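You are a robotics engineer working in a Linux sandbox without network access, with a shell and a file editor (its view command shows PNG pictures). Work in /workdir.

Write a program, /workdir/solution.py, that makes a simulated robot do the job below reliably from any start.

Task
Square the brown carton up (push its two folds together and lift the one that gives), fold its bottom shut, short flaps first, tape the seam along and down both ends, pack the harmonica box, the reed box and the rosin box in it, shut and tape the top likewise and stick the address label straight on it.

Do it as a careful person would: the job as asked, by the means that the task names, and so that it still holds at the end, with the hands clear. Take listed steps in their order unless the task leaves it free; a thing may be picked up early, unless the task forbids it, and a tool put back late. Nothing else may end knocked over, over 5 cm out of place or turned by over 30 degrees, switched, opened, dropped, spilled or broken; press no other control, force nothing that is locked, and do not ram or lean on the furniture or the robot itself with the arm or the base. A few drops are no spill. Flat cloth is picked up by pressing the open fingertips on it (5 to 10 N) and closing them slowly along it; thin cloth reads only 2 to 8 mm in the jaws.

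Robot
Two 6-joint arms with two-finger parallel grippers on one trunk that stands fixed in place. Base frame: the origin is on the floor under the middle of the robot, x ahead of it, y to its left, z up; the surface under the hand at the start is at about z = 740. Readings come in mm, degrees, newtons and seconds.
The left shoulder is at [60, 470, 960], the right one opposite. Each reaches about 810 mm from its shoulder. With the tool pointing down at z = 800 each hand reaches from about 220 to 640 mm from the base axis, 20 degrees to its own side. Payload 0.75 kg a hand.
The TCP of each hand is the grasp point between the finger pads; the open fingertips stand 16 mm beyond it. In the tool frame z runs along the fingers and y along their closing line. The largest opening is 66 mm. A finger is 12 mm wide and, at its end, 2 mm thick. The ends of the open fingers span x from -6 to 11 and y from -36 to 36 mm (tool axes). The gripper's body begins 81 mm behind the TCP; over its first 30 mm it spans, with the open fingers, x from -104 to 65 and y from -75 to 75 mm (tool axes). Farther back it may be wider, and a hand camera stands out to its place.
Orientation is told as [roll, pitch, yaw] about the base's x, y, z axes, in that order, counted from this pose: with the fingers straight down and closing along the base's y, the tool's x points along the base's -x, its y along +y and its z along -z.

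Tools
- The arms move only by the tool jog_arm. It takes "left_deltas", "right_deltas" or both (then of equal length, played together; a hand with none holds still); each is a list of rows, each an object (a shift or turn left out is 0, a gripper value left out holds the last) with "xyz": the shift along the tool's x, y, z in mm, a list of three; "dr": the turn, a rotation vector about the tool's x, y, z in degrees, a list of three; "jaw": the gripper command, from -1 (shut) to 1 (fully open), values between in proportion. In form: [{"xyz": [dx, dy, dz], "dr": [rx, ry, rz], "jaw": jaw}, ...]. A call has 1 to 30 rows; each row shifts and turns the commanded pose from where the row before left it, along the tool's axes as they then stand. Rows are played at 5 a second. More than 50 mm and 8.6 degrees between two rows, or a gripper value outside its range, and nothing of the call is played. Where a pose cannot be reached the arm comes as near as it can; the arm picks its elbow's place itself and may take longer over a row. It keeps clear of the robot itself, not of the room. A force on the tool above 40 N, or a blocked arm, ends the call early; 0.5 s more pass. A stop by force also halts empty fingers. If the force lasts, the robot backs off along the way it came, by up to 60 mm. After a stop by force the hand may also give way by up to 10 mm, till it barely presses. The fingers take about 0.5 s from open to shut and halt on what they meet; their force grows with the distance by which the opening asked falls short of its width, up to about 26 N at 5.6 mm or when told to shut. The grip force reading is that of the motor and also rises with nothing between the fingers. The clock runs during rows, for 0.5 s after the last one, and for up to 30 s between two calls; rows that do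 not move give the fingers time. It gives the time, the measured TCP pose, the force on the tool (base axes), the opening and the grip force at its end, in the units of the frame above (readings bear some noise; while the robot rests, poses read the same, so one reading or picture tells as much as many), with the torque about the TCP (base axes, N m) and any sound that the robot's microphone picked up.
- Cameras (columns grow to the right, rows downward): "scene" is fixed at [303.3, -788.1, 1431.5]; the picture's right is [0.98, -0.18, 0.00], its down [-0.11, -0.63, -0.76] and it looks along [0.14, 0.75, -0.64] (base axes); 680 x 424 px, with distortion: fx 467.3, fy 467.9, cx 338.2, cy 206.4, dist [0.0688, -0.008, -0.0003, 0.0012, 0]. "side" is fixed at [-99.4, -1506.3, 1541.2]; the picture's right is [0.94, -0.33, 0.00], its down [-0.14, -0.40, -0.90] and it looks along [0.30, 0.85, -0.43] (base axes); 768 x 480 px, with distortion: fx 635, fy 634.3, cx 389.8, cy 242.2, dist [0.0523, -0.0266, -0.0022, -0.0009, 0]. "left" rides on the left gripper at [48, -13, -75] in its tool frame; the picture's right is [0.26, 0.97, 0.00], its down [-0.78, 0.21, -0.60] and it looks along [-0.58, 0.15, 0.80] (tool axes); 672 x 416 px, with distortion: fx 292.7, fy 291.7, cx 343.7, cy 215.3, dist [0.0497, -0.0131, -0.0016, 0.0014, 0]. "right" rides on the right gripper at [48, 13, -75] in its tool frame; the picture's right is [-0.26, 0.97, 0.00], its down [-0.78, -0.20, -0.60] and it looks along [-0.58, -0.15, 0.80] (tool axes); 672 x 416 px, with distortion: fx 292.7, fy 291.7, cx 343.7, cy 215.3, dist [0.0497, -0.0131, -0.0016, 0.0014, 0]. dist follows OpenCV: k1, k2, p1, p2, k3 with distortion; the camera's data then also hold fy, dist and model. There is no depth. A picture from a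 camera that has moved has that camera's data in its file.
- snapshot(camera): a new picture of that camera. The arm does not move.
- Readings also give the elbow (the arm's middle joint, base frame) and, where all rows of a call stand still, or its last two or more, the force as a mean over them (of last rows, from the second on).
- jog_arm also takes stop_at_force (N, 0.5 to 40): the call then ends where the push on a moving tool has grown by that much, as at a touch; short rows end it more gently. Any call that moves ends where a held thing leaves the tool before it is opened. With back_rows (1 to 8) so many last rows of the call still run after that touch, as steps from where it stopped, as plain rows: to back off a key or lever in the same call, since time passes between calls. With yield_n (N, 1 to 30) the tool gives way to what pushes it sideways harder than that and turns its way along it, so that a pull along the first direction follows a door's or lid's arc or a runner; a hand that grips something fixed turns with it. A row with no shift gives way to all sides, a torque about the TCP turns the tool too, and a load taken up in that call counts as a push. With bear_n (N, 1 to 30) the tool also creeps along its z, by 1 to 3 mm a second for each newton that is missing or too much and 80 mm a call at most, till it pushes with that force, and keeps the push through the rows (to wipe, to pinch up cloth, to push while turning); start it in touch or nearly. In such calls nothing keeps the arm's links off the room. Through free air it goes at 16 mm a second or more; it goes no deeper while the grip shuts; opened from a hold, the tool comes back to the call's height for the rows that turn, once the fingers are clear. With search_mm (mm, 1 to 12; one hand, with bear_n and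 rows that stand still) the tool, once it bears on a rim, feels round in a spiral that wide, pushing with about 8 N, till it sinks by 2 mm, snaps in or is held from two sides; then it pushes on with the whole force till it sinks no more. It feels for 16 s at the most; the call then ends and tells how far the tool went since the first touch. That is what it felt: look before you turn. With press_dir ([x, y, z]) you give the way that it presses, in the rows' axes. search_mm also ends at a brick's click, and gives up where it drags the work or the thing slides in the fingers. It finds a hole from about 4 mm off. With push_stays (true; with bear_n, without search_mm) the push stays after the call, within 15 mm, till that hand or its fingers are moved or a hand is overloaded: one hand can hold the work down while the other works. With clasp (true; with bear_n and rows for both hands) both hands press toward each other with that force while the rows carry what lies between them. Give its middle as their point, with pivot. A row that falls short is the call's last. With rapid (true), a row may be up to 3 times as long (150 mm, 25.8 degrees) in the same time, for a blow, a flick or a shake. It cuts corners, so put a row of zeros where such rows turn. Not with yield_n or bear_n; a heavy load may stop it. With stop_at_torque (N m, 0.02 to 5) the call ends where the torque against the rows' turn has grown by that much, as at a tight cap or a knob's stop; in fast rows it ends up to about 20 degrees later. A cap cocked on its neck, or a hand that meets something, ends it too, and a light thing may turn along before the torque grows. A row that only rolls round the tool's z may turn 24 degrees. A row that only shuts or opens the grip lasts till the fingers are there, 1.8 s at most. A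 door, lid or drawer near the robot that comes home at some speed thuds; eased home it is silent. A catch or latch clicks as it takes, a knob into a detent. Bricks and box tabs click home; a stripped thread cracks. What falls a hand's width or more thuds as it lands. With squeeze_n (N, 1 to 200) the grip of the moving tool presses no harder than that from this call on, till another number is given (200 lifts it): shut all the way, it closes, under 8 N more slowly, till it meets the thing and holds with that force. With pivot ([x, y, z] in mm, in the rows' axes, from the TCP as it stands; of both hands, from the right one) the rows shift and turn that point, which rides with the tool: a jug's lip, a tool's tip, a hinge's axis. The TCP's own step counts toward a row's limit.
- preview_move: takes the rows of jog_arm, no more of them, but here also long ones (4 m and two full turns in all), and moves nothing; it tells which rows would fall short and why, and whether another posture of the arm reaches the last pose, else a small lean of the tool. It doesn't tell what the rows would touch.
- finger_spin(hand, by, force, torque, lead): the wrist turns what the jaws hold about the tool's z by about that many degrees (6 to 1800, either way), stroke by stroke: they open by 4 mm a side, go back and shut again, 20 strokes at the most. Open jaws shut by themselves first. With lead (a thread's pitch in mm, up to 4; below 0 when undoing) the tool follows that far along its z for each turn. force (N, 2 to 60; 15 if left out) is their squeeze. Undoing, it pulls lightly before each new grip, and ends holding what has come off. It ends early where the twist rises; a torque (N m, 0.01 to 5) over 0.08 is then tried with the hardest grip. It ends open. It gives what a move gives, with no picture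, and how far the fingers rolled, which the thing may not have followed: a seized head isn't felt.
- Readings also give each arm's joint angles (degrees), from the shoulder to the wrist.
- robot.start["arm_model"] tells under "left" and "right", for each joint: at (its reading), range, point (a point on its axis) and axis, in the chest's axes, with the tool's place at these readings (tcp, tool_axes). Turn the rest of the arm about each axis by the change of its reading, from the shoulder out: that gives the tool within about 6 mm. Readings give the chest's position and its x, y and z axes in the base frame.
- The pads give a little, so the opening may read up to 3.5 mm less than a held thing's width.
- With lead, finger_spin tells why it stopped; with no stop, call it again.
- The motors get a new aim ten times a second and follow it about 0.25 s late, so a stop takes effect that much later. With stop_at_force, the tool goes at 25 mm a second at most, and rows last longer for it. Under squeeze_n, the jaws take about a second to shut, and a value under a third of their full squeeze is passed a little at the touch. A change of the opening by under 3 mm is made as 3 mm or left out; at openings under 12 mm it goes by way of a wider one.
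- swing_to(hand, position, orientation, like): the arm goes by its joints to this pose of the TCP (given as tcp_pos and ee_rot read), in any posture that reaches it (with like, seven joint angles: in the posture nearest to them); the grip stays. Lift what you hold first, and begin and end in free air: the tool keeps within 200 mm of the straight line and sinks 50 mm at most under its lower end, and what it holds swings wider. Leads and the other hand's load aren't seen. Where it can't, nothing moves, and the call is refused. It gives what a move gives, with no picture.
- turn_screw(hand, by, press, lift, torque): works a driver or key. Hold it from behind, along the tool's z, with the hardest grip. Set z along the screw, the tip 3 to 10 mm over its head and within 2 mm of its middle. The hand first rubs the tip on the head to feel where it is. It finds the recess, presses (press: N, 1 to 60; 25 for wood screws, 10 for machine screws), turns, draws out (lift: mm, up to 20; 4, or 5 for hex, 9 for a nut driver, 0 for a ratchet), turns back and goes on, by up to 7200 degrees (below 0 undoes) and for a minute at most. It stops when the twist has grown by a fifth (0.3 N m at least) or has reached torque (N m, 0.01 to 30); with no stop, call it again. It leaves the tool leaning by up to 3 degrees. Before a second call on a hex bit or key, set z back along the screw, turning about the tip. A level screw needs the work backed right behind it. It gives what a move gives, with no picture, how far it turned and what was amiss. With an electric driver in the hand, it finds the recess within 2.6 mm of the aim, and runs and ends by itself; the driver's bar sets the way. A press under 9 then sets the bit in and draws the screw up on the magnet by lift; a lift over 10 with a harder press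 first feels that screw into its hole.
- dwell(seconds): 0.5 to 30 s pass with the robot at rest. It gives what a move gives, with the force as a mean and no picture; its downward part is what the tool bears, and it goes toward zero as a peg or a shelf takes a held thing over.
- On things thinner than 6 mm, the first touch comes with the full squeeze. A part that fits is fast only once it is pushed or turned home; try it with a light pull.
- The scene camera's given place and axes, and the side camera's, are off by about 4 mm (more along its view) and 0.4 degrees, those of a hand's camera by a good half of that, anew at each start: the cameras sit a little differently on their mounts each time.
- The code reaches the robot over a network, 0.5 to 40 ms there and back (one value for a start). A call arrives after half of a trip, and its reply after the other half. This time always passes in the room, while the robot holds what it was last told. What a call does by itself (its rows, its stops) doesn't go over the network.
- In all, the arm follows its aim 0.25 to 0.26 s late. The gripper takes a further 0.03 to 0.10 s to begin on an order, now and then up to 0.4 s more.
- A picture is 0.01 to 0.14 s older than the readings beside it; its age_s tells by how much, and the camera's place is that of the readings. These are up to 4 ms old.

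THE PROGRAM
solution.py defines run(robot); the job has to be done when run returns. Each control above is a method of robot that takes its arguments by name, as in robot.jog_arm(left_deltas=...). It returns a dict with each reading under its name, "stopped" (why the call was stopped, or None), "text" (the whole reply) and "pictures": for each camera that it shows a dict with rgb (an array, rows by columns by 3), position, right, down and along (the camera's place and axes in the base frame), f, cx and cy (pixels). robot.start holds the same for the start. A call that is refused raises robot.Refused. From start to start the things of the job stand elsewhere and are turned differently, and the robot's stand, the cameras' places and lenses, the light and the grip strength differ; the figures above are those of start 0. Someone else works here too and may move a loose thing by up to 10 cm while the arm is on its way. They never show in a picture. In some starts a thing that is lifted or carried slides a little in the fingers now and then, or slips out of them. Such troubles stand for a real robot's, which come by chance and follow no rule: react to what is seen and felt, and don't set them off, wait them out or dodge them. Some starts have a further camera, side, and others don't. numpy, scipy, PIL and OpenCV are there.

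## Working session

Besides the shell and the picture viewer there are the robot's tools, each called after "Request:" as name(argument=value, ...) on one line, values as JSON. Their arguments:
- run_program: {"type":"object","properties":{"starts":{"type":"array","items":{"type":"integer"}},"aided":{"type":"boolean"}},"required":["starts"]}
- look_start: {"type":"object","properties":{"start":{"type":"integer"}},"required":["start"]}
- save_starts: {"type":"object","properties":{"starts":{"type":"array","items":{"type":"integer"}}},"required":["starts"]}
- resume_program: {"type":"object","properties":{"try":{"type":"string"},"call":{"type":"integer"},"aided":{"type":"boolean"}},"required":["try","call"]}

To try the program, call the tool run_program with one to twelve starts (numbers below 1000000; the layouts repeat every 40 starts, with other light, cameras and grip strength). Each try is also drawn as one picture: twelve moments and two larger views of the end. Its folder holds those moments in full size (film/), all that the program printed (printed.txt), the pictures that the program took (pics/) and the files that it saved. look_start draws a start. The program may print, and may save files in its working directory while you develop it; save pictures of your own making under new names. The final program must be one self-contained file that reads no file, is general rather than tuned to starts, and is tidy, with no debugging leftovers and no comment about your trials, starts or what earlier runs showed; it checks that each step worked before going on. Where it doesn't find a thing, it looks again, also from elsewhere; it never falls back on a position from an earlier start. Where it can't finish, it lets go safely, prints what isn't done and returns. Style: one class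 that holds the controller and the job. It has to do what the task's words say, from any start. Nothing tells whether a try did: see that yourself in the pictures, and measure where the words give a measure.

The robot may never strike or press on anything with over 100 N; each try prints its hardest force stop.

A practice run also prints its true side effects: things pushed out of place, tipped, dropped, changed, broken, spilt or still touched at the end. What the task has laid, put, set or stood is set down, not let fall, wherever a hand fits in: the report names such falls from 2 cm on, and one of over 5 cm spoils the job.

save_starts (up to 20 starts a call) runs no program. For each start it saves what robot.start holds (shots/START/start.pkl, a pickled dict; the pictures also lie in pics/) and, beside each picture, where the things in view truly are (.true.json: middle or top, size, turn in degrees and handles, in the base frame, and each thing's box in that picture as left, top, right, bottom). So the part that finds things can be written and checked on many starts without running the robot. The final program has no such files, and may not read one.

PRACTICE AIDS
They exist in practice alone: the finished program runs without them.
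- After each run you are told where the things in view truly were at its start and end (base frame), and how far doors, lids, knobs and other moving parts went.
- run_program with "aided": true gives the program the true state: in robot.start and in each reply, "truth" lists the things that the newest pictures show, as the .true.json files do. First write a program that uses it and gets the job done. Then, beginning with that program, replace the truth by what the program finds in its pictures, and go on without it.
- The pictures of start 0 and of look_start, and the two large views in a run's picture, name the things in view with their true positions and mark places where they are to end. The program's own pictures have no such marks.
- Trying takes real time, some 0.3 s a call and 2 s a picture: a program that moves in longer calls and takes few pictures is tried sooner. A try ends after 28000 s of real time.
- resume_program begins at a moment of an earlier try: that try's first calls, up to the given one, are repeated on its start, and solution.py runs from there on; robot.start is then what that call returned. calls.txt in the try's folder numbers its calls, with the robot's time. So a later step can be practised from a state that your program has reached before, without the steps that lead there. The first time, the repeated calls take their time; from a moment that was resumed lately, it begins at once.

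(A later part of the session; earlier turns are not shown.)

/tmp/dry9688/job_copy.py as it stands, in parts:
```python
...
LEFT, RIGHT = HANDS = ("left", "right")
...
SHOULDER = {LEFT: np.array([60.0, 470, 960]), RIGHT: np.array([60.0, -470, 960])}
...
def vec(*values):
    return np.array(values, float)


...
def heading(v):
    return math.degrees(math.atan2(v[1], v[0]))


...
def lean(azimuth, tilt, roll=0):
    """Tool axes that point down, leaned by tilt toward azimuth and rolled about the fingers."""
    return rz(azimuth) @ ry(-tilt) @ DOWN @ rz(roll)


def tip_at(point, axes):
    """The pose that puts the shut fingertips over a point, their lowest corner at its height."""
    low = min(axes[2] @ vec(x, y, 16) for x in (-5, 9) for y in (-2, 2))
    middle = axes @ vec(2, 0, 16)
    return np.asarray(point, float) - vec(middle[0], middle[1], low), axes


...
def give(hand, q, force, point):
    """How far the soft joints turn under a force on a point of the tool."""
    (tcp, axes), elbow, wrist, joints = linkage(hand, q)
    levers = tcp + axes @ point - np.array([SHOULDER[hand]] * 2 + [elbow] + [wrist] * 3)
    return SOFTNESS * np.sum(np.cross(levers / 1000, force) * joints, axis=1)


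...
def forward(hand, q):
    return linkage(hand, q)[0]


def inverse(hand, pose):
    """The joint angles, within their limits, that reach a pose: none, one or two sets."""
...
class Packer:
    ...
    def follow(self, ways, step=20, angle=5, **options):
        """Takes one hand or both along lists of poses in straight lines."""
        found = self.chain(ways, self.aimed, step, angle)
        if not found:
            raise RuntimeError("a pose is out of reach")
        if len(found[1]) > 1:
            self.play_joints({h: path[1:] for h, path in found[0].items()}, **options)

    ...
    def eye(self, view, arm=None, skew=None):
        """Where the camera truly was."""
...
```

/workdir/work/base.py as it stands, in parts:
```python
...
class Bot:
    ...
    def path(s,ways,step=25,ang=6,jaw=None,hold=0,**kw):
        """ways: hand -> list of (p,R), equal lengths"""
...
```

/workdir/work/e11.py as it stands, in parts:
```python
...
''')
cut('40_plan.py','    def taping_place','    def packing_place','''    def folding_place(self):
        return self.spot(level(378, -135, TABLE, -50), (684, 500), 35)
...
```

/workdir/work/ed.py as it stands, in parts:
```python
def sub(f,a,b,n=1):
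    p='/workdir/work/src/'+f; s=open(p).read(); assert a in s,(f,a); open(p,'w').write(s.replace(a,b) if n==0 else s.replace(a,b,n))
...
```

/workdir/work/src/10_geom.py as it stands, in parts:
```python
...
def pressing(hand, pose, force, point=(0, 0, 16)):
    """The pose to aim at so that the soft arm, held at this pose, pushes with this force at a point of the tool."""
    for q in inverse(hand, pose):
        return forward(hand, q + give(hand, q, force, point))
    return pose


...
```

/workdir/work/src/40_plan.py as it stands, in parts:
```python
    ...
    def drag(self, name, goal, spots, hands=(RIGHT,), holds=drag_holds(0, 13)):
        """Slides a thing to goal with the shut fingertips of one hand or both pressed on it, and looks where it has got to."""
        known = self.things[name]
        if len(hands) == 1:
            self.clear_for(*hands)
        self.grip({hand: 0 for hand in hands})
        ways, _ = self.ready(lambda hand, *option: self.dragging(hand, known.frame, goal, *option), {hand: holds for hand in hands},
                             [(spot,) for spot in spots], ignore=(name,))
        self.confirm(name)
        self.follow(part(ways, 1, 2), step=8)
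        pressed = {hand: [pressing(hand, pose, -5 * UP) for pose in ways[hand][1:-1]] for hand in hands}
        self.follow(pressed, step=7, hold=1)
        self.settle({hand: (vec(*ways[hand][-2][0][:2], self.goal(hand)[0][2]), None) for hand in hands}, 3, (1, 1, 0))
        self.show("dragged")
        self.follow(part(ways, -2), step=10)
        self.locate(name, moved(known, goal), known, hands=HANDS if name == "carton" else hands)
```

```bash
cd /workdir/work && cat > t159.py <<'E'
import numpy as np, sys
sys.path.insert(0,'.')
from dev import *
np.set_printoptions(precision=2, suppress=True)
for x,y in ((293,-293),(310,-295),(371,-228),(361,-266),(333,-242),(378,-287),(271,-79),(570,-265),(400,-400)):
    for tilt in (0,13):
        pose = tip_at(vec(x,y,750), lean(heading(vec(x,y,0)-SHOULDER[RIGHT]*(1,1,0)), tilt, 0))
        q = inverse(RIGHT, pose)[0]
        C=[]
        for f in np.eye(3):
            p,a = forward(RIGHT, q+give(RIGHT,q,f,(0,0,16)))
            C.append(p+a@(0,0,16)-pose[0]-pose[1]@(0,0,16))
        C=np.array(C); r=(vec(x,y,0)-SHOULDER[RIGHT]*(1,1,0)); r/=np.linalg.norm(r)
        print((x,y),tilt,'Czz %.2f Czr %.2f Crr %.2f  ratio %.2f'%(C[2,2], r@C[:,2], r@C@r, C[2,2]/abs(r@C[:,2])))
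E
python3 t159.py; grep -n "^dragged" ../runs/082_start*/log.txt | grep -v "case" | awk '{print $0}' | cut -c1-190 | sed 's/  */ /g' | head -40
```

```text
(293, -293) 0 Czz 0.60 Czr 0.73 Crr 1.80  ratio 0.83
(293, -293) 13 Czz 0.65 Czr 0.86 Crr 1.83  ratio 0.76
(310, -295) 0 Czz 0.65 Czr 0.76 Crr 1.78  ratio 0.87
(310, -295) 13 Czz 0.71 Czr 0.88 Crr 1.81  ratio 0.80
(371, -228) 0 Czz 1.09 Czr 0.94 Crr 1.62  ratio 1.16
(371, -228) 13 Czz 1.15 Czr 1.08 Crr 1.68  ratio 1.07
(361, -266) 0 Czz 0.93 Czr 0.88 Crr 1.68  ratio 1.05
(361, -266) 13 Czz 0.99 Czr 1.01 Crr 1.73  ratio 0.98
(333, -242) 0 Czz 0.89 Czr 0.86 Crr 1.70  ratio 1.03
(333, -242) 13 Czz 0.95 Czr 1.00 Crr 1.74  ratio 0.95
(378, -287) 0 Czz 0.94 Czr 0.89 Crr 1.68  ratio 1.07
(378, -287) 13 Czz 1.01 Czr 1.02 Crr 1.72  ratio 0.99
(271, -79) 0 Czz 1.38 Czr 1.03 Crr 1.51  ratio 1.34
(271, -79) 13 Czz 1.45 Czr 1.17 Crr 1.58  ratio 1.24
(570, -265) 0 Czz 2.11 Czr 1.15 Crr 1.18  ratio 1.83
(570, -265) 13 Czz 2.20 Czr 1.32 Crr 1.31  ratio 1.66
(400, -400) 0 Czz 0.85 Czr 0.85 Crr 1.72  ratio 1.00
(400, -400) 13 Czz 0.90 Czr 0.98 Crr 1.75  ratio 0.92
../runs/082_start145/log.txt:36:dragged #134 L p[275 -76 765] e[ -7 -10 11] F[-5 5 7] g0.0 R p[ 477 -449 766] e[ 2 12 6] F[-9 5 10] g0.0
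../runs/082_start145/log.txt:43:dragged #152 L p[ 338 472 1096] e[-2 3 1] F[2 0 1] g65.9 R p[ 346 -297 769] e[5 8 7] F[5 7 8] g0.0
../runs/082_start145/log.txt:51:dragged #171 L p[ 341 472 1094] e[ 1 2 -1] F[3 1 2] g65.9 R p[ 346 -262 769] e[11 1 8] F[ 8 2 10] g0.0
../runs/082_start145/log.txt:58:dragged #190 L p[296 -80 763] e[18 -1 10] F[ 9 -11 4] g0.0 R p[ 399 -448 768] e[5 9 6] F[-2 6 6] g0.0
../runs/082_start145/log.txt:65:dragged #207 L p[ 340 471 1097] e[-1 1 2] F[3 0 1] g65.9 R p[ 347 -297 769] e[4 8 7] F[3 7 6] g0.0
../runs/082_start145/log.txt:190:dragged #473 L p[367 26 943] e[-10 -13 10] F[ 3 -10 6] g0.0 R p[ 268 -203 946] e[ 3 -1 6] F[-1 -4 6] g0.0
../runs/082_start146/log.txt:36:dragged #133 L p[ 343 466 1090] e[-1 -1 -3] F[ 3 -1 1] g66.1 R p[ 382 -259 768] e[8 2 7] F[6 2 7] g0.0
../runs/082_start146/log.txt:174:dragged #416 L p[382 25 944] e[-10 -9 11] F[-9 6 7] g0.0 R p[ 275 -202 945] e[5 1 7] F[ 0 -1 5] g0.0
../runs/082_start155/log.txt:36:dragged #135 L p[ 344 470 1093] e[-2 1 -1] F[ 2 -1 1] g65.9 R p[ 373 -264 769] e[10 3 8] F[7 4 6] g0.0
../runs/082_start155/log.txt:43:dragged #154 L p[270 -79 763] e[-8 -6 9] F[-8 11 9] g0.0 R p[ 474 -454 769] e[7 5 9] F[4 3 7] g0.0
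../runs/082_start155/log.txt:168:dragged #420 L p[400 25 945] e[-11 -15 12] F[ 3 -12 8] g0.0 R p[ 300 -202 944] e[ 4 -1 6] F[1 0 8] g0.0
../runs/082_start155/log.txt:300:dragged #737 L p[ 345 470 1097] e[-1 0 1] F[ 2 -1 1] g65.9 R p[ 381 -168 860] e[-4 6 8] F[-7 -6 7] g0.0
../runs/082_start159/log.txt:12:dragged #51 L p[ 341 470 1100] e[-1 -1 5] F[0 0 0] g66.0 R p[255 8 782] e[-9 5 9] F[-5 -9 9] g0.0
../runs/082_start159/log.txt:42:dragged #145 L p[ 341 471 1093] e[-1 0 -2] F[ 2 -2 1] g66.0 R p[ 358 -345 770] e[3 8 8] F[3 6 5] g0.0
../runs/082_start159/log.txt:49:dragged #164 L p[ 341 471 1092] e[-1 0 -3] F[1 0 0] g66.0 R p[ 571 -265 764] e[8 3 9] F[4 3 5] g0.0
../runs/082_start159/log.txt:56:dragged #183 L p[ 340 472 1093] e[-2 1 -2] F[3 0 1] g66.0 R p[ 364 -340 770] e[10 8 8] F[7 5 9] g0.0
../runs/082_start159/log.txt:63:dragged #202 L p[ 339 474 1095] e[-3 3 0] F[1 0 0] g66.0 R p[ 564 -233 764] e[ 9 -2 9] F[6 1 8] g0.0
../runs/082_start159/log.txt:70:dragged #219 L p[ 340 473 1094] e[-2 2 -1] F[3 0 1] g66.0 R p[ 358 -312 770] e[ 6 10 8] F[4 7 8] g0.0
../runs/082_start159/log.txt:77:dragged #238 L p[ 339 472 1092] e[-3 1 -3] F[ 3 -1 0] g66.0 R p[ 527 -163 764] e[6 2 9] F[8 6 4] g0.0
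../runs/082_start159/log.txt:84:dragged #257 L p[ 341 469 1093] e[-1 -2 -2] F[2 0 2] g66.0 R p[ 382 -288 770] e[11 6 9] F[9 4 8] g0.0
../runs/082_start159/log.txt:91:dragged #276 L p[ 336 472 1089] e[-6 2 -6] F[ 2 -1 1] g66.0 R p[271 -79 764] e[-1 0 5] F[-7 -9 14] g0.0
../runs/082_start159/log.txt:125:dragged #351 L p[ 240 -112 771] e[-16 -15 18] F[ 0 -12 6] g0.0 R p[ 374 -472 765] e[ 0 -4 3] F[-7 -3 18] g0.0
../runs/082_start159/log.txt:132:dragged #370 L p[ 348 474 1096] e[6 3 1] F[2 0 1] g65.8 R p[ 347 -247 770] e[11 -4 8] F[ 5 -2 12] g0.0
../runs/082_start159/log.txt:262:dragged #644 L p[371 26 943] e[-10 -12 10] F[-2 -4 3] g0.0 R p[ 269 -199 944] e[ 4 -1 5] F[-2 -6 5] g0.0
../runs/082_start159/log.txt:407:dragged #982 L p[ 343 473 1095] e[1 2 0] F[ 2 -1 2] g65.8 R p[ 401 -159 859] e[ 0 11 8] F[2 3 7] g0.0
../runs/082_start160/log.txt:36:dragged #135 L p[ 346 469 1097] e[0 1 0] F[ 2 -1 1] g66.0 R p[ 363 -229 769] e[ 6 -5 8] F[-5 -9 17] g0.0
../runs/082_start160/log.txt:55:dragged #166 L p[ 348 468 1096] e[1 0 0] F[4 0 2] g65.7 R p[ 349 -196 769] e[11 1 8] F[8 4 5] g0.0
../runs/082_start160/log.txt:62:dragged #185 L p[ 345 470 1096] e[-1 2 0] F[4 0 1] g65.7 R p[ 558 -290 763] e[1 5 7] F[-11 -2 11] g0.0
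../runs/082_start160/log.txt:69:dragged #204 L p[ 345 469 1096] e[-2 1 -1] F[ 2 -1 1] g65.7 R p[ 391 -131 769] e[ 7 7 11] F[6 8 6] g0.0
../runs/082_start160/log.txt:76:dragged #223 L p[ 344 470 1097] e[-3 1 0] F[2 0 2] g65.7 R p[ 416 -365 763] e[1 1 2] F[-6 -1 2] g0.0
../runs/082_start160/log.txt:83:dragged #240 L p[ 344 470 1097] e[-2 2 0] F[2 0 1] g65.7 R p[ 368 -260 769] e[ 1 10 7] F[2 6 9] g0.0
../runs/082_start160/log.txt:208:dragged #506 L p[398 24 945] e[-13 -16 12] F[-3 -3 8] g0.0 R p[ 298 -206 944] e[6 1 6] F[6 2 6] g0.0
../runs/082_start161/log.txt:28:dragged #107 L p[295 -59 764] e[ 6 -5 10] F[0 0 7] g0.0 R p[ 490 -437 767] e[2 9 8] F[-11 3 14] g0.0
../runs/082_start161/log.txt:35:dragged #126 L p[ 338 469 1092] e[-6 0 0] F[ 2 -1 0] g65.9 R p[ 369 -249 770] e[ 8 -3 9] F[ 1 -4 10] g0.0
../runs/082_start161/log.txt:160:dragged #393 L p[401 26 945] e[ -2 -10 13] F[ 5 -11 6] g0.0 R p[ 299 -202 945] e[3 1 6] F[4 4 7] g0.0
../runs/082_start161/log.txt:197:dragged #495 L p[513 201 787] e[-3 -9 11] F[-9 3 8] g0.0 R p[ 344 -470 1095] e[-1 0 0] F[1 0 1] g65.9
../runs/082_start162/log.txt:47:dragged #149 L p[390 -18 766] e[ 2 -6 11] F[-4 5 6] g0.0 R p[ 342 -376 769] e[ 7 -1 6] F[ 8 -2 7] g0.0
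../runs/082_start162/log.txt:172:dragged #415 L p[398 26 945] e[-11 -14 12] F[-4 -2 3] g0.0 R p[ 296 -205 944] e[1 3 6] F[2 5 6] g0.0
../runs/082_start162/log.txt:303:dragged #728 L p[ 341 469 1095] e[-2 0 -1] F[ 2 -1 2] g65.7 R p[ 361 -163 860] e[-1 6 8] F[-3 0 4] g0.0
../runs/082_start163/log.txt:36:dragged #131 L p[ 345 471 1095] e[-2 0 -1] F[ 1 -1 1] g66.0 R p[ 357 -246 769] e[13 1 8] F[8 2 5] g0.0
```

```bash
cd /workdir/work && cat ed.py && sed -n 1,110p src/10_geom.py
```

```text
def sub(f,a,b,n=1):
    p='/workdir/work/src/'+f; s=open(p).read(); assert a in s,(f,a); open(p,'w').write(s.replace(a,b) if n==0 else s.replace(a,b,n))
def cut(f,a,b,new=''):
    """replaces from a up to (not including) b"""
    p='/workdir/work/src/'+f; s=open(p).read(); i=s.index(a); j=s.index(b,i) if b else len(s); open(p,'w').write(s[:i]+new+s[j:])


def vec(*values):
    return np.array(values, float)


def unit(v):
    return np.asarray(v, float) / np.linalg.norm(v)


def sin(angle):
    return math.sin(math.radians(angle))


def cos(angle):
    return math.cos(math.radians(angle))


def wrap(angle, period=360):
    return (angle + period / 2) % period - period / 2


def heading(v):
    return math.degrees(math.atan2(v[1], v[0]))


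def rx(a):
    return np.array([[1, 0, 0], [0, cos(a), -sin(a)], [0, sin(a), cos(a)]])


def ry(a):
    return np.array([[cos(a), 0, sin(a)], [0, 1, 0], [-sin(a), 0, cos(a)]])


def rz(a):
    return np.array([[cos(a), -sin(a), 0], [sin(a), cos(a), 0], [0, 0, 1]])


def turn(rotvec):
    return cv2.Rodrigues(np.radians(np.asarray(rotvec, float)))[0]


def turn_between(a, b):
    """The rotation vector that takes axes a to axes b, told in a."""
    return np.degrees(Rotation.from_matrix(a.T @ b).as_rotvec())


def lean(azimuth, tilt, roll=0):
    """Tool axes that point down, leaned by tilt toward azimuth and rolled about the fingers."""
    return rz(azimuth) @ ry(-tilt) @ DOWN @ rz(roll)


def tip_at(point, axes):
    """The pose that puts the shut fingertips over a point, their lowest corner at its height."""
    low = min(axes[2] @ vec(x, y, 16) for x in (-5, 9) for y in (-2, 2))
    middle = axes @ vec(2, 0, 16)
    return np.asarray(point, float) - vec(middle[0], middle[1], low), axes


def touching(point, axes, toward):
    """The pose in which the shut fingertips, coming toward a face, meet it at a point."""
    corner = vec(2, 0, 16) + np.clip(5 * axes.T @ toward, -1, 1) * (7, 2, 0)
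    return point - axes @ corner, axes


def give(hand, q, force, point):
    """How far the soft joints turn under a force on a point of the tool."""
    (tcp, axes), elbow, wrist, joints = linkage(hand, q)
    levers = tcp + axes @ point - np.array([SHOULDER[hand]] * 2 + [elbow] + [wrist] * 3)
    return SOFTNESS * np.sum(np.cross(levers / 1000, force) * joints, axis=1)


def pressing(hand, pose, force, point=(0, 0, 16)):
    """The pose to aim at so that the soft arm, held at this pose, pushes with this force at a point of the tool."""
    for q in inverse(hand, pose):
        return forward(hand, q + give(hand, q, force, point))
    return pose


def shifted(pose, by):
    return pose[0] + by, pose[1]


def backed(pose, by):
    """The pose drawn back along the fingers."""
    return shifted(pose, -by * pose[1][:, 2])


def placed(frame, pose):
    """A pose that is told in a frame, in the frame's own terms."""
    return frame[0] + frame[1] @ pose[0], frame[1] @ pose[1]


def seen_from(frame, pose):
    """A pose as it is told in a frame."""
    return (pose[0] - frame[0]) @ frame[1], frame[1].T @ pose[1]


def camera_pose(picture):
    axes = np.column_stack([picture["right"], picture["down"], picture["along"]])
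    return vec(*picture["position"]), Rotation.from_matrix(axes).as_matrix()


def linkage(hand, q):
    """TCP pose, elbow, wrist and the axes of the six joints."""
    s = SIDE[hand]
    waist = rz(s * q[0])
    elbow = SHOULDER[hand] + UPPER_ARM * (waist @ ry(q[1] + ELBOW_OFFSET))[:, 2]
    fore = waist @ ry(q[1] + q[2] - 90)
    wrist = elbow + FOREARM * fore[:, 0]
```

```bash
cd /workdir/work && cp -r src src_v12 && python3 - <<'E'
from ed import *
sub('10_geom.py','''def shifted(pose, by):''','''def wiping(hand, poses):
    """The poses to aim at so that the fingertips bear down along poses. Friction is allowed for where it draws them in."""
    frictions = [0 * UP] + [6 * way / (np.linalg.norm(way) + 1) for way in np.gradient([pose[0] for pose in poses], axis=0)]
    return [max((pressing(hand, pose, force - 5 * UP) for force in (0, friction)), key=lambda aim: aim[0][2])
            for pose, friction in zip([poses[0], *poses], frictions)]


def shifted(pose, by):''')
sub('40_plan.py','''        pressed = {hand: [pressing(hand, pose, -5 * UP) for pose in ways[hand][1:-1]] for hand in hands}
        self.follow(pressed, step=7, hold=1)
''','''        self.follow({hand: wiping(hand, ways[hand][1:-1]) for hand in hands}, step=7, hold=1)
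''')
E
cat src/90_job.py src/60_fold.py
```

```text
    # ---- The job

    def next_step(self):
        """What is to be done next as the things were last seen: its name, a method and its arguments. None when all is done."""
        carton = self.things["carton"]
        if self.things["gun"].shape is overturned_shape:
            return "turn the gun back over", self.right_gun
        if self.lies_flat():
            flat = self.squaring_place()
            if flat is None or self.gun_room(TAPING_GRASP) < 1:
                return "move the gun aside", self.move_gun_aside
            zones = self.zones(flat)
            for name in sorted(ITEMS, key=lambda name: (self.tried.count(f"put the {name} aside"), -ITEMS[name][1])):
                if room_between(footprint(self.things[name], self.things[name].frame), zones) < 0:
                    return f"put the {name} aside", self.park, name, zones
            if flat is not carton.frame:
                return "slide the flat carton clear", self.slide_flat, flat
        if self.lies_flat() or carton.shape is tube_shape and carton.extras[0] < 80:
            return "square the carton", self.square_up
        if carton.shape is tube_shape:
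            return "stand the carton up", self.stand_up
        end = "top" if carton.shape is upright_shape else "bottom"
        if f"tape the {end}" not in self.done:
            return self.closing_step(end)
        if end == "bottom":
            return "turn the carton over", self.turn_over
        for hand in HANDS:
            if self.holds[hand] == "label":
                return "lay the label on", self.stick_label, hand
        if "lay the label on" not in self.done:
            return "take the label", self.take_label
        if "press the label down" not in self.done:
            return "press the label down", self.press_label
        if any(apart(self.things["gun"].frame, self.home) > (20, 12)):
            return "put the gun back", self.move_gun, self.home
        return None

    def closing_step(self, end):
        """The next step with the carton standing and this end of it up."""
        carton = self.things["carton"]
        near, right, far, left, *shear = carton.extras
        aim, place, leeway = "taping", self.taping_place(), vec(11, 4, 3.5)
        if min(near, far) < 22:
            aim, place, leeway = "folding", self.packing_place() if end == "top" else self.folding_place(), vec(35, 9, 3.5)
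        moving = f"move the carton for {aim} its {end}"
        leeway *= 0.15 if self.cramped else 1.6 if moving in self.done else 1
        if any(vec(*apart(carton.frame, place), abs(sum(shear))) > leeway) and min(near, far) < 75:
            return moving, self.tow, place
        for name in ITEMS:
            if end == "top" and f"pack the {name}" not in self.done:
                return f"pack the {name}", self.pack, name
        if min(right, left) < 75:
            return f"fold the short {end} flaps", self.fold_short
        for name, side, angle in (("far", 1, far), ("near", -1, near)):
            if angle < 22:
                return f"fold the {name} {end} flap", self.fold_long, side
        if self.gun_room(TAPING_GRASP) < 0.5:
            return "move the gun aside", self.move_gun_aside
        return f"tape the {end}", self.tape, f"cover the {end} seam"

    def work(self):
        """Takes step after step. After one has failed it lets go, looks afresh and goes on from what it sees."""
        step = "look the table over", self.survey
        while step:
            name, method, *arguments = step
            if self.tried.count(name) == (15 if method == self.recover else 5):
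                raise RuntimeError(f"it didn't manage to {name}")
            self.tried.append(name)
            self.stage(name)
            try:
                method(*arguments)
                self.done.add(name)
                self.cramped &= method == self.recover
                step = self.next_step()
            except RuntimeError as trouble:
                print(f"Couldn't {name}: {trouble}.")
                self.note("TROUBLE", trouble)
                self.cramped |= "reach" in str(trouble)
                step = ("recover", self.recover) if self.home else step

    def recover(self):
        """Lets go, and looks for the carton and for the thing that was being handled."""
        self.let_go()
        self.review()
        name, carton = self.handled, self.things["carton"]
        if name == "gun":
            self.locate_gun(self.things[name].frame)
        elif name and not (carton.shape is upright_shape and max(carton.extras) < 20 and self.is_packed(name)):
            self.locate(name, *[small_box(name, self.things[name].frame, height) for height in ITEMS[name][::-1]], hands=(LEFT,))
        self.handled = None

    def let_go(self):
        """Takes the hands off the work, and puts back the gun or the box that they hold."""
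        for hand in HANDS[::-1]:
            name, pose = self.holds[hand], self.pose(hand)
            if name and name != "label":
                self.grip({hand: 0})
                if self.gap(hand) < 12:
                    under = placed(pose, seen_from(self.grasp[hand], ORIGIN))
                    self.register(name, moved(self.things[name], level(*under[0][:2], self.things[name].frame[0][2], yaw_of(under))))
                    self.unload(hand)
            if not self.holds[hand] and self.gap(hand) < 56:
                self.grip({hand: self.gap(hand) + 10}, squeeze_n=200)
            for away in (shifted(backed(pose, 40), 30 * UP), shifted(pose, 40 * UP), backed(pose, 30)):
                if self.chain({hand: [away]}, self.aimed, 8, 5):
                    self.go(hand, away, step=8)
                    break
        for hand in HANDS:
            if self.holds[hand] not in (None, "label"):
                self.put_back(hand)

    def finish(self):
        """Does the job and takes the hands away. Where it can't finish, it lets go and tells what isn't done."""
        try:
            self.work()
        except RuntimeError as trouble:
            print(f"Giving up, as {trouble}. Not done: {', '.join(step for step in JOB if step not in self.done)}.")
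            with contextlib.suppress(RuntimeError):
                self.let_go()
        for hand in HANDS:
            with contextlib.suppress(RuntimeError):
                self.travel(hand, REST)


def run(robot):
    Packer(robot).finish()

    # ---- Folding the flaps

    def fold_short(self, over=150):
        """Folds in both short flaps, so far and for so long that they spring back to level."""
        top = self.things["carton"].frame

        def push(hand, tilt, roll, angle, back=0):
            end = SIDE[hand]
            normal = vec(end * cos(angle), 0, sin(angle))
            point = vec(end * 120, 0, -3.5) + 64 * vec(-end * sin(angle), 0, cos(angle)) + (3.5 + back) * normal
            tool = lean(90 + 90 * end, np.interp(angle, (0, 50, 95, 150), (tilt, 42, 42, 8)), roll)
            return placed(top, touching(point, tool, -normal))

        def way(hand, rise, *own):
            hold = hand, *own
            return [shifted(push(*hold, 0, 25 - rise / 5), rise * UP), push(*hold, 0, 12), *[push(*hold, a) for a in np.linspace(0, over, 10)],
                    push(*hold, 120, 5), push(*hold, 95, 10), backed(push(*hold, 90, 30), 70)]

        self.grip({hand: 0 for hand in HANDS})
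        ways, _ = self.ready(way, {hand: list(itertools.product((45, 10), (42, 30), (0, 180))) for hand in HANDS}, ignore=("carton",))
        self.confirm("carton")
        for flaps in ((0, 90, 0, 90), (0, 90, 0, 0), (0, 0, 0, 90)):
            self.hope_for(extras=(*flaps, *self.things["carton"].extras[4:]))
        self.follow(part(ways, 1, -3), step=8)
        for seconds in (4, 8, 16):
            self.settle({hand: ways[hand][-4] for hand in HANDS})
            self.call("dwell", seconds=seconds)
        self.show("dwelt")
        self.follow(part(ways, -3), step=12)
        self.review()

    def fold_long(self, side, angle=80):
        """Takes a long flap by its left edge and turns it in, pressing the carton on the table meanwhile."""
        top, flaps = self.things["carton"].frame, self.things["carton"].extras.copy()
        angles = np.linspace(flaps[1 + side], angle, 9)

        def way(*hold):
            steps = [(angles[0], 55), *[(a, 0) for a in angles], (0.75 * angle, 0), (0.5 * angle, 0), (0.5 * angle, 55)]
            return [on_flap(top, side, a, *hold, back) for a, back in steps]

        self.grip({LEFT: 36})
        poses, _ = self.ready_one(LEFT, way, itertools.product((85, 75), (0, 180)), ignore=("carton",))
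        self.confirm("carton")
        self.go(LEFT, poses[1], step=8)
        self.grip({LEFT: 0})
        self.check_grip(LEFT, "flap", 3)
        flaps[1 + side] = 38
        self.hope_for(extras=flaps)
        self.show("pinched")
        forces = np.interp(angles, (0, 20, 45, 80), (8, 9, 5, 2.5))
        self.go(LEFT, *[pressing(LEFT, pose, -force * UP, (0, 0, 0)) for pose, force in zip(poses[1:], forces)], step=6, hold=3)
        self.show("folded")
        self.go(LEFT, *poses[-3:-1], step=8)
        self.grip({LEFT: 36})
        self.go(LEFT, poses[-1], step=10)
        self.review()

    def hold_shut(self, force=14):
        """Presses the near long flap down with the right hand, then both with the open left fingers astride the seam."""
        top = self.things["carton"].frame

        def helper(tilt, roll, angle, back=0):
            normal = vec(0, -cos(angle), sin(angle))
            point = vec(70, 1.75 - BREADTH, 0) + 58 * vec(0, sin(angle), cos(angle)) + (1.75 + back) * normal
            return placed(top, touching(point, lean(90, tilt, roll), -normal))

        def press(tilt, roll, height):
            return placed(top, tip_at((-75, np.interp(height, (5, 52), (-3, 13)), 2 + height), lean(0, tilt, roll)))

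        def way(hand, *hold):
            if hand == LEFT:
                return [press(*hold, 95)] * 6 + [press(*hold, height) for height in (52, 25, 0)]
            return [shifted(helper(*hold, 30, 20), 35 * UP), *[helper(*hold, a) for a in (35, 50, 65, 78, 88, 88, 88, 88)]]

        self.grip({LEFT: OPENING, RIGHT: 0})
        ways, holds = self.ready(way, {LEFT: list(itertools.product((35, 45), (0, 180))),
                                       RIGHT: list(itertools.product((25, 40), (0, 180)))}, ignore=("carton",))
        self.confirm("carton")
        for angle in (90, 53):
            self.hope_for(extras=(angle, 90, angle, 90))
        self.follow(part(ways, 1, 6), step=8)
        self.settle({RIGHT: ways[RIGHT][5]})
        self.show("near")
        self.things["carton"].extras[0] = 88
        top = self.glance("carton")
        poses = way(LEFT, *holds[LEFT])
        self.go(LEFT, *poses[6:], step=8)
        self.go(LEFT, pressing(LEFT, poses[-1], -force * UP), step=6)
        self.show("both")
        self.nudge(RIGHT, 60 * UP)
        self.things["carton"].extras[:] = 90
        return self.glance("carton")
```

```bash
cd /workdir && (work/dryall > work/dry_out.txt 2>&1 &) ; cat work/dryall work/strip.py; python3 work/strip.py work/final.py; awk 'length>130{print FILENAME": "FNR": "length}' work/src/*.py | wc -l; awk 'length>120' work/final.py | wc -l; awk 'length>140' work/final.py | wc -l; wc work/final.py
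```

```text
#!/bin/bash
cd /workdir/work; export OMP_NUM_THREADS=1 OPENBLAS_NUM_THREADS=1
(python3 dry.py "list(${1:-range(40)})[::2]" > /tmp/d1.txt 2>&1 & python3 dry.py "list(${1:-range(40)})[1::2]" > /tmp/d2.txt 2>&1; wait)
cat /tmp/d1.txt /tmp/d2.txt | grep " OK " | awk '{printf "%s(%s) ",$1,$NF}'; echo; cat /tmp/d1.txt /tmp/d2.txt | grep -v "^Couldn\| OK \|^$" | cut -c1-220
"""builds the final single file from src"""
import glob,re,ast,sys,builtins
s=''.join(open(f).read() for f in sorted(glob.glob('/workdir/work/src/*.py')))
s=re.sub(r'^ *self\.(show|note|roller|stage)\(.*\n','',s,flags=re.M)
s=re.sub(r'^ *self\.debug = .*\n','',s,flags=re.M)
s=s.replace('except self.robot.Refused as refusal:\n            return False','except self.robot.Refused:\n            return False')
t=ast.parse(s)
names=[n.id for n in ast.walk(t) if isinstance(n,ast.Name) and isinstance(n.ctx,ast.Load)]+[n.attr for n in ast.walk(t) if isinstance(n,ast.Attribute)]
for n in ast.walk(t):
    if isinstance(n,ast.FunctionDef):
        if n.name not in names and n.name not in('run','__init__'): print('unused def',n.name)
        loads={m.id for m in ast.walk(n) if isinstance(m,ast.Name) and isinstance(m.ctx,ast.Load)}
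        for m in ast.walk(n):
            v=m.id if isinstance(m,ast.Name) and isinstance(m.ctx,ast.Store) else m.arg if isinstance(m,ast.arg) else None
            if v and v not in loads and v not in('_','self'): print('unused local',n.name,v)
for n in t.body:
    if isinstance(n,ast.Assign):
        for m in ast.walk(n):
            if isinstance(m,ast.Name) and isinstance(m.ctx,ast.Store) and m.id not in names: print('unused const',m.id)
open(sys.argv[1] if sys.argv[1:] else '/workdir/work/final.py','w').write(s)
L=s.splitlines(); print(len(L),'lines, over 130:',sum(len(l)>130 for l in L),'max',max(map(len,L)))
2204 lines, over 130: 41 max 158
41
124
12
  2204  14816 118924 work/final.py
```

```bash
cd /workdir && cat work/src/70_tape.py work/src/80_label.py
```

```text
    # ---- Taping

    def take_gun(self, grasp):
        """Takes the gun, which lies on its side, by its handle."""
        self.handled, gun = "gun", self.things["gun"].frame
        self.grip({RIGHT: OPENING})
        self.ready_one(RIGHT, lambda: [shifted(placed(gun, grasp), up * UP) for up in (80, 0)], ignore=("gun",), gap=50)
        self.go(RIGHT, shifted(placed(self.confirm("gun", RIGHT), grasp), 35 * UP))
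        gun = self.confirm("gun", RIGHT)
        tool = placed(gun, grasp)
        self.grip({RIGHT: 50})
        self.go(RIGHT, tool, step=8)
        self.settle({RIGHT: tool})
        self.grip({RIGHT: 0}, squeeze_n=200)
        self.take(RIGHT, "gun", 23, seen_from(gun, self.pose(RIGHT)), GUN, 4.5)
        self.go(RIGHT, shifted(tool, 30 * UP), shifted(tool, 110 * UP), step=8)
        self.show("lifted", ("scene",))

    def put_back(self, hand, place=None):
        """Lays what a hand holds where it was taken from, or at place; or as near to this as it can."""
        def way(x, about):
            frame = placed(shifted(place or self.things[self.holds[hand]].frame, (x, 0, 0)), level(0, 0, 0, about))
            return [shifted(frame, up * UP) for up in (90, 45, 0)]

        def reached(route):
            return self.best_score(hand, lambda: [placed(pose, self.grasp[hand]) for pose in route[:2]]) > 0

        route = next(filter(reached, itertools.starmap(way, itertools.product((0, 12, -12, 30, 60), (0, 8, -8)))), way(0, 0))
        self.ready_one(hand, lambda: [placed(pose, self.grasp[hand]) for pose in route[:2]])
        self.set_down(hand, route, min(self.gap(hand) + 28, OPENING))

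    def move_gun(self, place):
        self.take_gun(self.moving_grasp(self.things["gun"].frame, place) or MOVING_GRASPS[0])
        self.put_back(RIGHT, place)
        self.confirm("gun", RIGHT)

    def locate_gun(self, frame):
        self.locate("gun", *[thing(shape, "blue", frame) for shape in (gun_shape, overturned_shape)], hands=(RIGHT,))

    def right_gun(self):
        """Lifts the overturned gun by its handle's end till it hangs, turns it about, and lays it at its place on its other side."""
        self.handled, gun = "gun", self.things["gun"].frame
        aloft = vec(380, self.home[0][1], TABLE + 345)

        def way(tilt, roll, about):
            grasp = placed(gun, (vec(-125, 16.5, -4), lean(0, tilt, roll)))
            turning = [(aloft, lean(yaw_of(gun) + share * wrap(yaw_of(self.home) - yaw_of(gun)), 0, roll + share * about))
                       for share in np.linspace(0, 1, 5)]
            arc = [placed(self.home, (vec(150 - 275 * sin(a), -16.5, 248 * cos(a) + 6), lean(0, 30, roll + 180))) for a in range(0, 91, 15)]
            return [shifted(grasp, 70 * UP), grasp, shifted(grasp, gun[1] @ (60, 0, 230)),
                    *turning, shifted(arc[0], 50 * UP), *arc, shifted(arc[-1], 70 * UP)]

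        self.clear_for(RIGHT)
        self.grip({RIGHT: OPENING})
        _, hold = self.ready_one(RIGHT, way, itertools.product((0, 25, -25), (0, 180), (180, -180)), ignore=("gun",), gap=50)
        gun = self.confirm("gun", RIGHT)
        poses = way(*hold)
        self.go(RIGHT, poses[1], step=8)
        self.settle({RIGHT: poses[1]})
        self.grip({RIGHT: 0}, squeeze_n=200)
        self.check_grip(RIGHT, "gun", 23)
        self.go(RIGHT, *poses[2:-1], step=10)
        self.show("laid")
        self.grip({RIGHT: 50})
        self.go(RIGHT, poses[-1], step=10)
        self.locate_gun(self.home)

    def steady(self, top):
        """Presses the shut left fingertips on the far flap, so that the carton stays in place. Gives the pose above that spot."""
        def way(*hold):
            return [placed(top, tip_at((-10, 60 + height / 2, 2 + height), lean(*hold))) for height in (40, 0)]

        self.grip({LEFT: 0})
        (above, on), _ = self.ready_one(LEFT, way, itertools.product((-45, -60, -75), (50, 60), (0, 180)), ignore=("carton",))
        self.go(LEFT, on, pressing(LEFT, on, -15 * UP), step=6)
        return above

    def plan_strip(self, top, grasp, force, dabbing):
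        """The stretches of a strip with the gun as square to both ends as the arm can hold it: so it twists least in the fingers."""
        def fits(*pitches):
            found = self.chain({RIGHT: sum(taping(top, grasp, *pitches), [])}, self.aimed, 20, 5)
            return found and all(q[2] > 20 and self.clearance(RIGHT, q, ("carton",), fingers=False) > 6 for q in found[0][RIGHT])

        high = next(filter(fits, range(124 if dabbing else 128, 96, -4)), 96)
        for low in range(14, 33, 2):
            if fits(high, low):
                self.note("pitches", high, low)
                return taping(top, grasp, high, low, force, dabbing)
        raise RuntimeError("the gun doesn't reach along the seam")

    def roll(self, *poses):
        """Takes the gun along poses, and tells how often tape was heard to unwind."""
        before = len(self.heard)
        self.go(RIGHT, *poses, step=5, hold=1)
        self.note("heard", self.heard[before:])
        return self.heard[before:].count("rip")

    def tape(self, seam):
        """Holds the flaps shut with the left hand, and tapes up the right end, along the seam and down the left end."""
        top = self.hold_shut()
        self.take_gun(TAPING_GRASP)
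        score, path = self.rate(RIGHT, sum(taping(top, self.grasp[RIGHT]), []), ("carton",))
        self.note("taping score", score)
        if score < 0:
            raise RuntimeError("the gun doesn't reach along the seam")
        self.travel(RIGHT, path[0])
        for force, dabbing, rips in ((4.5, False, 2), (4.5, True, 2), (5.5, False, 2), (5.2, True, 1)):
            # The gun's weight swivels it between the pads, by four fifths of what the pictures make of it.
            grasp = between(self.grasp[RIGHT], self.in_hand(RIGHT, (5, 1, 5, 1, 6, 1)), 6)[4]
            top = self.glance("carton")
            up, first, second, down, cut = self.plan_strip(top, grasp, force, dabbing)
            self.go(RIGHT, up[0])
            self.settle({RIGHT: up[0]})
            self.heard = []
            for poses in [[pose] for pose in up[1:]] if dabbing else [up[1:]]:
                self.roll(*poses)
            if " ".join(self.heard).split("snap")[-1].count("rip") >= rips:
                self.show("on"); self.roller(top, grasp)
                break
            self.note("NO RIP")
            self.go(RIGHT, shifted(up[-1], 30 * top[1][:, 0]), up[0], step=8)
        else:
            raise RuntimeError("the tape doesn't stick")
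        self.heard = []
        self.roll(*first)
        self.show("half"); self.roller(top, grasp)
        self.go(LEFT, shifted(self.pose(LEFT), 15 * UP), placed(top, tip_at((-130, 30, 60), lean(-10, 45, 0))), step=10)
        above = self.steady(top)
        self.roll(*second)
        if "snap" not in self.heard:
            self.done.add(seam)
        for deeper in (0, 5):
            self.go(RIGHT, down[0], step=8)
            rips = self.roll(*[shifted(pose, deeper * top[1][:, 0]) for pose in down[1:3]])
            self.show("second"); self.roller(top, grasp)
            self.go(RIGHT, down[3], step=6)
            if rips > 1:
                break
            self.note("NO RIP LEFT")
        self.go(RIGHT, *cut, step=10)
        self.go(LEFT, above, step=10)
        self.put_back(RIGHT)
        self.review()
        self.check_tape()
        if seam not in self.done:
            raise RuntimeError("the strip isn't whole")

    def check_tape(self):
        """Looks along the seam from both ends. Raises unless the flaps are shut and the tape runs down both ends."""
        carton = self.things["carton"]
        if min(carton.extras) < 75:
            raise RuntimeError("the flaps have sprung open")
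        for hand in HANDS:
            end, azimuth = SIDE[hand], yaw_of(carton.frame) + 90 + 90 * SIDE[hand]
            view = self.look(hand, carton.frame[0] + carton.frame[1] @ (end * 70, 0, 0),
                             [(azimuth + by, tilt, 300) for by in (0, -25, 25, -45, 45) for tilt in (40, 55)])
            for xs, zs in ((np.arange(10, 115, 5), (2,)), ((LENGTH,), np.arange(-32, -7, 4))):
                on, beside = (self.brownness(view, carried(carton.frame, lattice(end * vec(*xs), ys, zs))) for ys in ((-8, 8), (-55, 55)))
                self.note("tape", hand, np.percentile(on, (20, 50)) * 100, np.percentile(beside, (50, 90)) * 100)
                if np.percentile(on, 20) < np.median(beside) + 0.025:
                    raise RuntimeError(f"the tape is missing at the {hand} end")

    def brownness(self, view, balls):
        """How deep the colour is at these points: the tape's is deeper than the card's."""
        colours = sample(view.balanced, project(view, self.eye(view), balls[:, :3])[None])[0]
        return 1 - colours[:, 2] / (colours[:, 0] + 0.01)

    # ---- The label

    def label_sides(self, hand):
        """The long flaps on which the other hand can hold the label down when this one lays it there."""
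        top = self.things["carton"].frame
        return [(side,) for side in (1, -1) if any(self.rate(OTHER[hand], pinning(label_place(top, hand, side), *hold), ("carton",))[0] > 5
                                                   for hold in PINNING_HOLDS)]

    def can_lay(self, hand, pinch):
        top = self.things["carton"].frame
        return self.best_score(hand, lambda side: laying(label_place(top, hand, side), pinch), self.label_sides(hand), ignore=("carton",)) > 3

    def label_holds(self, *azimuths):
        """A hand, and the ways in which it can pinch the label at one of azimuths, peel it off and lay it on the carton."""
        label = self.things["label"].frame
        for azimuth, hand in itertools.product(azimuths, HANDS):
            holds = [(pinch, tilt) for roll in (90, -90) for pinch in [(-46, 0, azimuth, roll)] for tilt in (65, 55)
                     if self.best_score(hand, lambda: peeling(label, pinch, tilt), ignore=("label",), gap=22) > 1 and self.can_lay(hand, pinch)]
            if holds:
                return hand, holds
        return None

    def shift_carton(self, wish, turns=(0,)):
        """Unless wish() holds, drags the shut carton to the nearest place at which it does, if there is such a place."""
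        carton = self.things["carton"]

        def serves(frame):
            self.register("carton", moved(carton, frame))
            holds = wish()
            self.register("carton", carton)
            return holds

        shifts = sorted(itertools.product(range(-60, 121, 20), range(-160, 261, 20)), key=lambda by: math.hypot(*by))
        for about, by in itertools.product(turns, () if wish() else shifts):
            goal = placed(shifted(carton.frame, (*by, 0)), level(0, 0, 0, about))
            rim = np.vstack([carried(frame, rim_of(LENGTH, BREADTH, (-50,))) for frame in between(carton.frame, goal, 5)[1:]])
            toward = unit(self.things["label"].frame[0] - goal[0])
            if (rim[:, 0].min() > max(self.edge - 45, 190) and room_between(rim, self.obstacles("carton", "table")) > 6
                    and all(serves(shifted(goal, off * toward)) for off in (8, -4))):
                if about:
                    return self.drag("carton", goal, TURNING_SPOTS, HANDS)
                if self.drag_alone("carton", goal, [UP]):
                    return

    def take_label(self):
        """Pinches the end of the label that overhangs the feeder, and peels it off."""
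        label = self.locate("label").frame
        self.shift_carton(lambda: self.label_holds(0), (0, -40))
        hand, holds = self.label_holds(0, -15, 15, -30, 30) or (LEFT, [])
        self.clear_for(hand)
        self.grip({hand: 22})
        poses, (pinch, _) = self.ready_one(hand, lambda *hold: peeling(label, *hold), holds, ignore=("label",))
        self.confirm("label", hand)
        self.go(hand, poses[1], step=8)
        self.settle({hand: poses[1]})
        self.nudge(hand, poses[2][0] - poses[1][0], step=6)
        self.show("at label", (hand,))
        self.grip({hand: 0}, squeeze_n=200)
        self.go(hand, *poses[3:], step=6)
        self.holds[hand], self.grasp[hand] = "label", on_label(ORIGIN, pinch, 102)  # it droops from the fingers
        self.load[hand] = carried(seen_from(self.grasp[hand], ORIGIN), lattice((-20, 15, 50), (-27, 27), (0,), 14))
        self.show("peeled", (hand, "scene"))

    def stick_label(self, hand):
        """Lays the label lengthwise on a long flap, and holds it there with the other hand while this one lets go."""
        pinch, helper = pinch_of(self.grasp[hand]), OTHER[hand]
        if self.cramped:
            self.shift_carton(lambda: self.can_lay(hand, pinch))
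        top = self.things["carton"].frame
        self.nudge(hand, (top[0][2] + 130 - self.goal(hand)[0][2]) * UP)
        _, (side,) = self.ready_one(hand, lambda side: laying(label_place(top, hand, side), pinch), self.label_sides(hand), ignore=("carton",))
        azimuth = yaw_of(label_place(top, helper, side))
        self.look(helper, self.pose(hand)[0] + 60 * self.pose(hand)[1][:, 2],
                  itertools.product((azimuth, azimuth + 45 * SIDE[hand]), (35, 48), (300, 380)))
        pinch = pinch_of(self.in_hand(hand, (6, 6, 8, 4, 10, 10)))
        self.note("pinch", vec(*pinch))
        place = label_place(self.confirm("carton"), hand, side)
        poses = laying(place, pinch)
        self.go(hand, poses[1])
        self.settle({hand: poses[1]})
        self.show("over", ("left", "scene", "right"))
        self.nudge(hand, poses[2][0] - poses[1][0], step=5)
        self.unload(hand)
        self.done.add("lay the label on")
        self.grip({helper: 0})
        (above, on), _ = self.ready_one(helper, lambda *hold: pinning(place, *hold), PINNING_HOLDS, ignore=("carton",))
        self.go(helper, on, pressing(helper, on, -6 * UP), step=6)
        self.show("pressed", ("left", "scene"))
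        self.grip({hand: 10})
        self.go(hand, *poses[3:5], step=4)
        self.go(hand, poses[5])
        self.go(helper, above)
        self.show("let go", ("left", "scene"))

    def press_label(self):
        """Finds the label on the carton, and dabs it down from its middle outward with the nearer hand's open fingers."""
        top = self.things["carton"].frame
        label = self.locate("label on top", *[thing(label_shape, "white", placed(top, level(0, y, 3, 0))) for y in (LABEL_PLACE, -LABEL_PLACE)]).frame
        del self.room["label on top"]
        self.note("LABEL", seen_from(top, label)[0], yaw_of(seen_from(top, label)))
        hand = LEFT if label[0][1] > 0 else RIGHT

        def dab(hold, x, height=0, force=0):
            return pressing(hand, placed(label, tip_at((x, 0, height), lean(*hold))), -force * UP)

        self.clear_for(hand)
        self.grip({hand: 44})
        _, hold = self.ready_one(hand, lambda *hold: [dab(hold, 0, 50), dab(hold, -50), dab(hold, 50)],
                                 itertools.product((0, 180), (0, 15, 30), (0, 180)), ignore=("carton",))
        for gap, xs in ((44, (0, -17, -34, -50, 17, 34, 50)), (6, (42, 8, -25, -46))):
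            self.grip({hand: gap})
            for x in xs:
                self.go(hand, dab(hold, x, 14), step=12)
                self.go(hand, dab(hold, x), dab(hold, x, force=5), dab(hold, x), dab(hold, x, 14), step=6)
        self.go(hand, dab(hold, x, 60))
        self.show("dabbed", ("left", "scene"))
```

```bash
cd /workdir/work/src && awk 'length>130{print FILENAME":"FNR":"$0}' *.py
```

```text
00_head.py:14:       "pack the harmonica box", "pack the reed box", "pack the rosin box", "fold the short top flaps", "tape the top", "lay the label on",
00_head.py:55:          RIGHT: ((67, 34, 58, -24, 101, 100), (76, 7, 104, -54, 86, -85), (56, -5, 140, -74, 62, -67), (-18, 12, 130, 71, 88, -11),
11_moves.py:3:MOVING_GRASPS = [(vec(-38, -16.5, -3), lean(0, tilt, roll)) for tilt, roll in ((33, 0), (45, 180), (20, 0), (45, 0), (33, 180), (0, 0), (0, 180))]
11_moves.py:16:    dabs = [step for z in (-36, -23, -10, 2) for step in ((end + 5, z + 2, high), (end, z, high, -force, 3))] + [(end + 5, 4, high)]
11_moves.py:17:    stretches = ([(end + 24, -44, high), *(dabs if dabbing else [(end, -44, high), (end, -44, high, -force), (end, 6, high, -force)])],
11_moves.py:79:SLIDES = [vec(x, y, 0) for x in range(-120, 121, 15) for y in range(-120, 151, 15)]  # how the flat carton may be shifted to turn it
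12_shapes.py:33:            + [solid for s in (-1, 1) for solid in (plate((-202, -38), (47 * s, 133 * s)), plate((-32, 202), (WALL * s, 136.5 * s)),
20_ctl.py:216:            poses = [shifted(backed(forward(hand, q), back), rise * UP) for back, rise in ((0, 60), (50, 30), (0, 150), (80, 100))]
20_ctl.py:310:            entries = [(*self.rate(hand, way(hand, *shared, *own), other=other, **checks), (*shared, *own)) for own in options[hand]]
20_ctl.py:313:                    for score, path, option in sorted(entries, key=lambda entry: -self.handiness(hand, *entry[:2]))[:8] if score >= 0]
30_see.py:24:            colours = np.vstack([self.from_above(view, view.rgb, TABLE)[20:70].reshape(-1, 3) for view in views if view.camera == camera])
30_see.py:53:        ring = np.array([corners[np.argmax(corners @ (way + UP / 100))] + 20 * way for way in (rz(a)[0] for a in range(5, 366, 15))])
30_see.py:91:            return ([[frame[0] + solid @ frame[1].T for solid in each.shape(*extras)] for each, (frame, extras) in zip(things, poses)],
30_see.py:108:                pixels, ahead = (project(view, eyes[v], corners[i] + s * (corners[j] - corners[i])) for s in (share, share + 0.01))
30_see.py:118:                step = -np.linalg.solve(weighted @ slopes + np.eye(len(step)), weighted @ errors + values[spread > 0] / spread[spread > 0])
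35_survey.py:63:            rivals = [(each, moved(each, best[1].frame, spread)) for each in guesses if each.shape is best[1].shape is not box_shape]
35_survey.py:178:                                for box in block((190 + min([x for x, y in other if abs(y - middle) <= 30] + [900]), middle, 880), (400, 60, 280))]
40_plan.py:85:                + blocks(self.folding_place(), ((0, 0, 0), (340, 260, 100))) + blocks(self.packing_place(), ((-60, 0, 0), (470, 260, 100))))
40_plan.py:108:        return min(room_between(balls, self.obstacles("carton", "table", "shelf")), room_between(balls, self.room["clutter"]) - 40,
40_plan.py:138:        """Turns the flat carton toward goal with the right hand alone: dragged by a corner, it trails round a point beyond its middle."""
40_plan.py:152:            for by, corner in sorted(itertools.product(slides, lattice((-180, 180), (-112, 112), (10,))[:, :3]), key=merit, reverse=True):
40_plan.py:176:            if not self.holds[hand] and self.best_score(hand, lambda *hold: self.dragging(hand, start, goal, spot, *hold), holds, ignore=(name,)) > 0:
40_plan.py:187:        ways, _ = self.ready(lambda hand, *option: self.dragging(hand, known.frame, goal, *option), {hand: holds for hand in hands},
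50_square.py:31:        self.follow_at(fold, right=[*[fork(twist, a, aside) for a in np.linspace(BENT, 88, 10)], fork(twist, 88, aside, 0, 20, 45)])
52_stand.py:22:        tracks = [[tipped(pitch, lift * min(pitch / 60, 1)) for pitch in (0, 10, 20, 30, 40, 50, 60, 68, 76, 84, 90)] for lift in (35, 55, 75, 95)]
55_clasp.py:53:            return [clasp(hand, (middle, top[1] @ rz(swing * over / 180) @ rx(sense * over + skew)), 90 - 12 * cos(over), off) for middle, over, off in steps]
58_pack.py:35:            if (goal[0][0] > self.edge + 25 and all(room_between(footprint(box, frame), obstacles) > least for frame in between(start, goal, 8))
58_pack.py:36:                    and all(self.plan_carry(name, frame, routes) for frame in between(start, goal, 4)[2:]) and self.drag_alone(name, goal, spots)):
58_pack.py:116:        self.carry(name, [[placed(top, (vec(0, y * side, z), rx(roll * side) @ rz(about))) for y, z, roll in steps] for about in (0, 180)])
60_fold.py:17:            return [shifted(push(*hold, 0, 25 - rise / 5), rise * UP), push(*hold, 0, 12), *[push(*hold, a) for a in np.linspace(0, over, 10)],
60_fold.py:21:        ways, _ = self.ready(way, {hand: list(itertools.product((45, 10), (42, 30), (0, 180))) for hand in HANDS}, ignore=("carton",))
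70_tape.py:42:        """Lifts the overturned gun by its handle's end till it hangs, turns it about, and lays it at its place on its other side."""
70_tape.py:50:            arc = [placed(self.home, (vec(150 - 275 * sin(a), -16.5, 248 * cos(a) + 6), lean(0, 30, roll + 180))) for a in range(0, 91, 15)]
70_tape.py:80:        """The stretches of a strip with the gun as square to both ends as the arm can hold it: so it twists least in the fingers."""
70_tape.py:159:                on, beside = (self.brownness(view, carried(carton.frame, lattice(end * vec(*xs), ys, zs))) for ys in ((-8, 8), (-55, 55)))
80_label.py:7:        return [(side,) for side in (1, -1) if any(self.rate(OTHER[hand], pinning(label_place(top, hand, side), *hold), ("carton",))[0] > 5
80_label.py:12:        return self.best_score(hand, lambda side: laying(label_place(top, hand, side), pinch), self.label_sides(hand), ignore=("carton",)) > 3
80_label.py:19:                     if self.best_score(hand, lambda: peeling(label, pinch, tilt), ignore=("label",), gap=22) > 1 and self.can_lay(hand, pinch)]
80_label.py:72:        _, (side,) = self.ready_one(hand, lambda side: laying(label_place(top, hand, side), pinch), self.label_sides(hand), ignore=("carton",))
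80_label.py:99:        label = self.locate("label on top", *[thing(label_shape, "white", placed(top, level(0, y, 3, 0))) for y in (LABEL_PLACE, -LABEL_PLACE)]).frame
90_job.py:101:                    self.register(name, moved(self.things[name], level(*under[0][:2], self.things[name].frame[0][2], yaw_of(under))))
```

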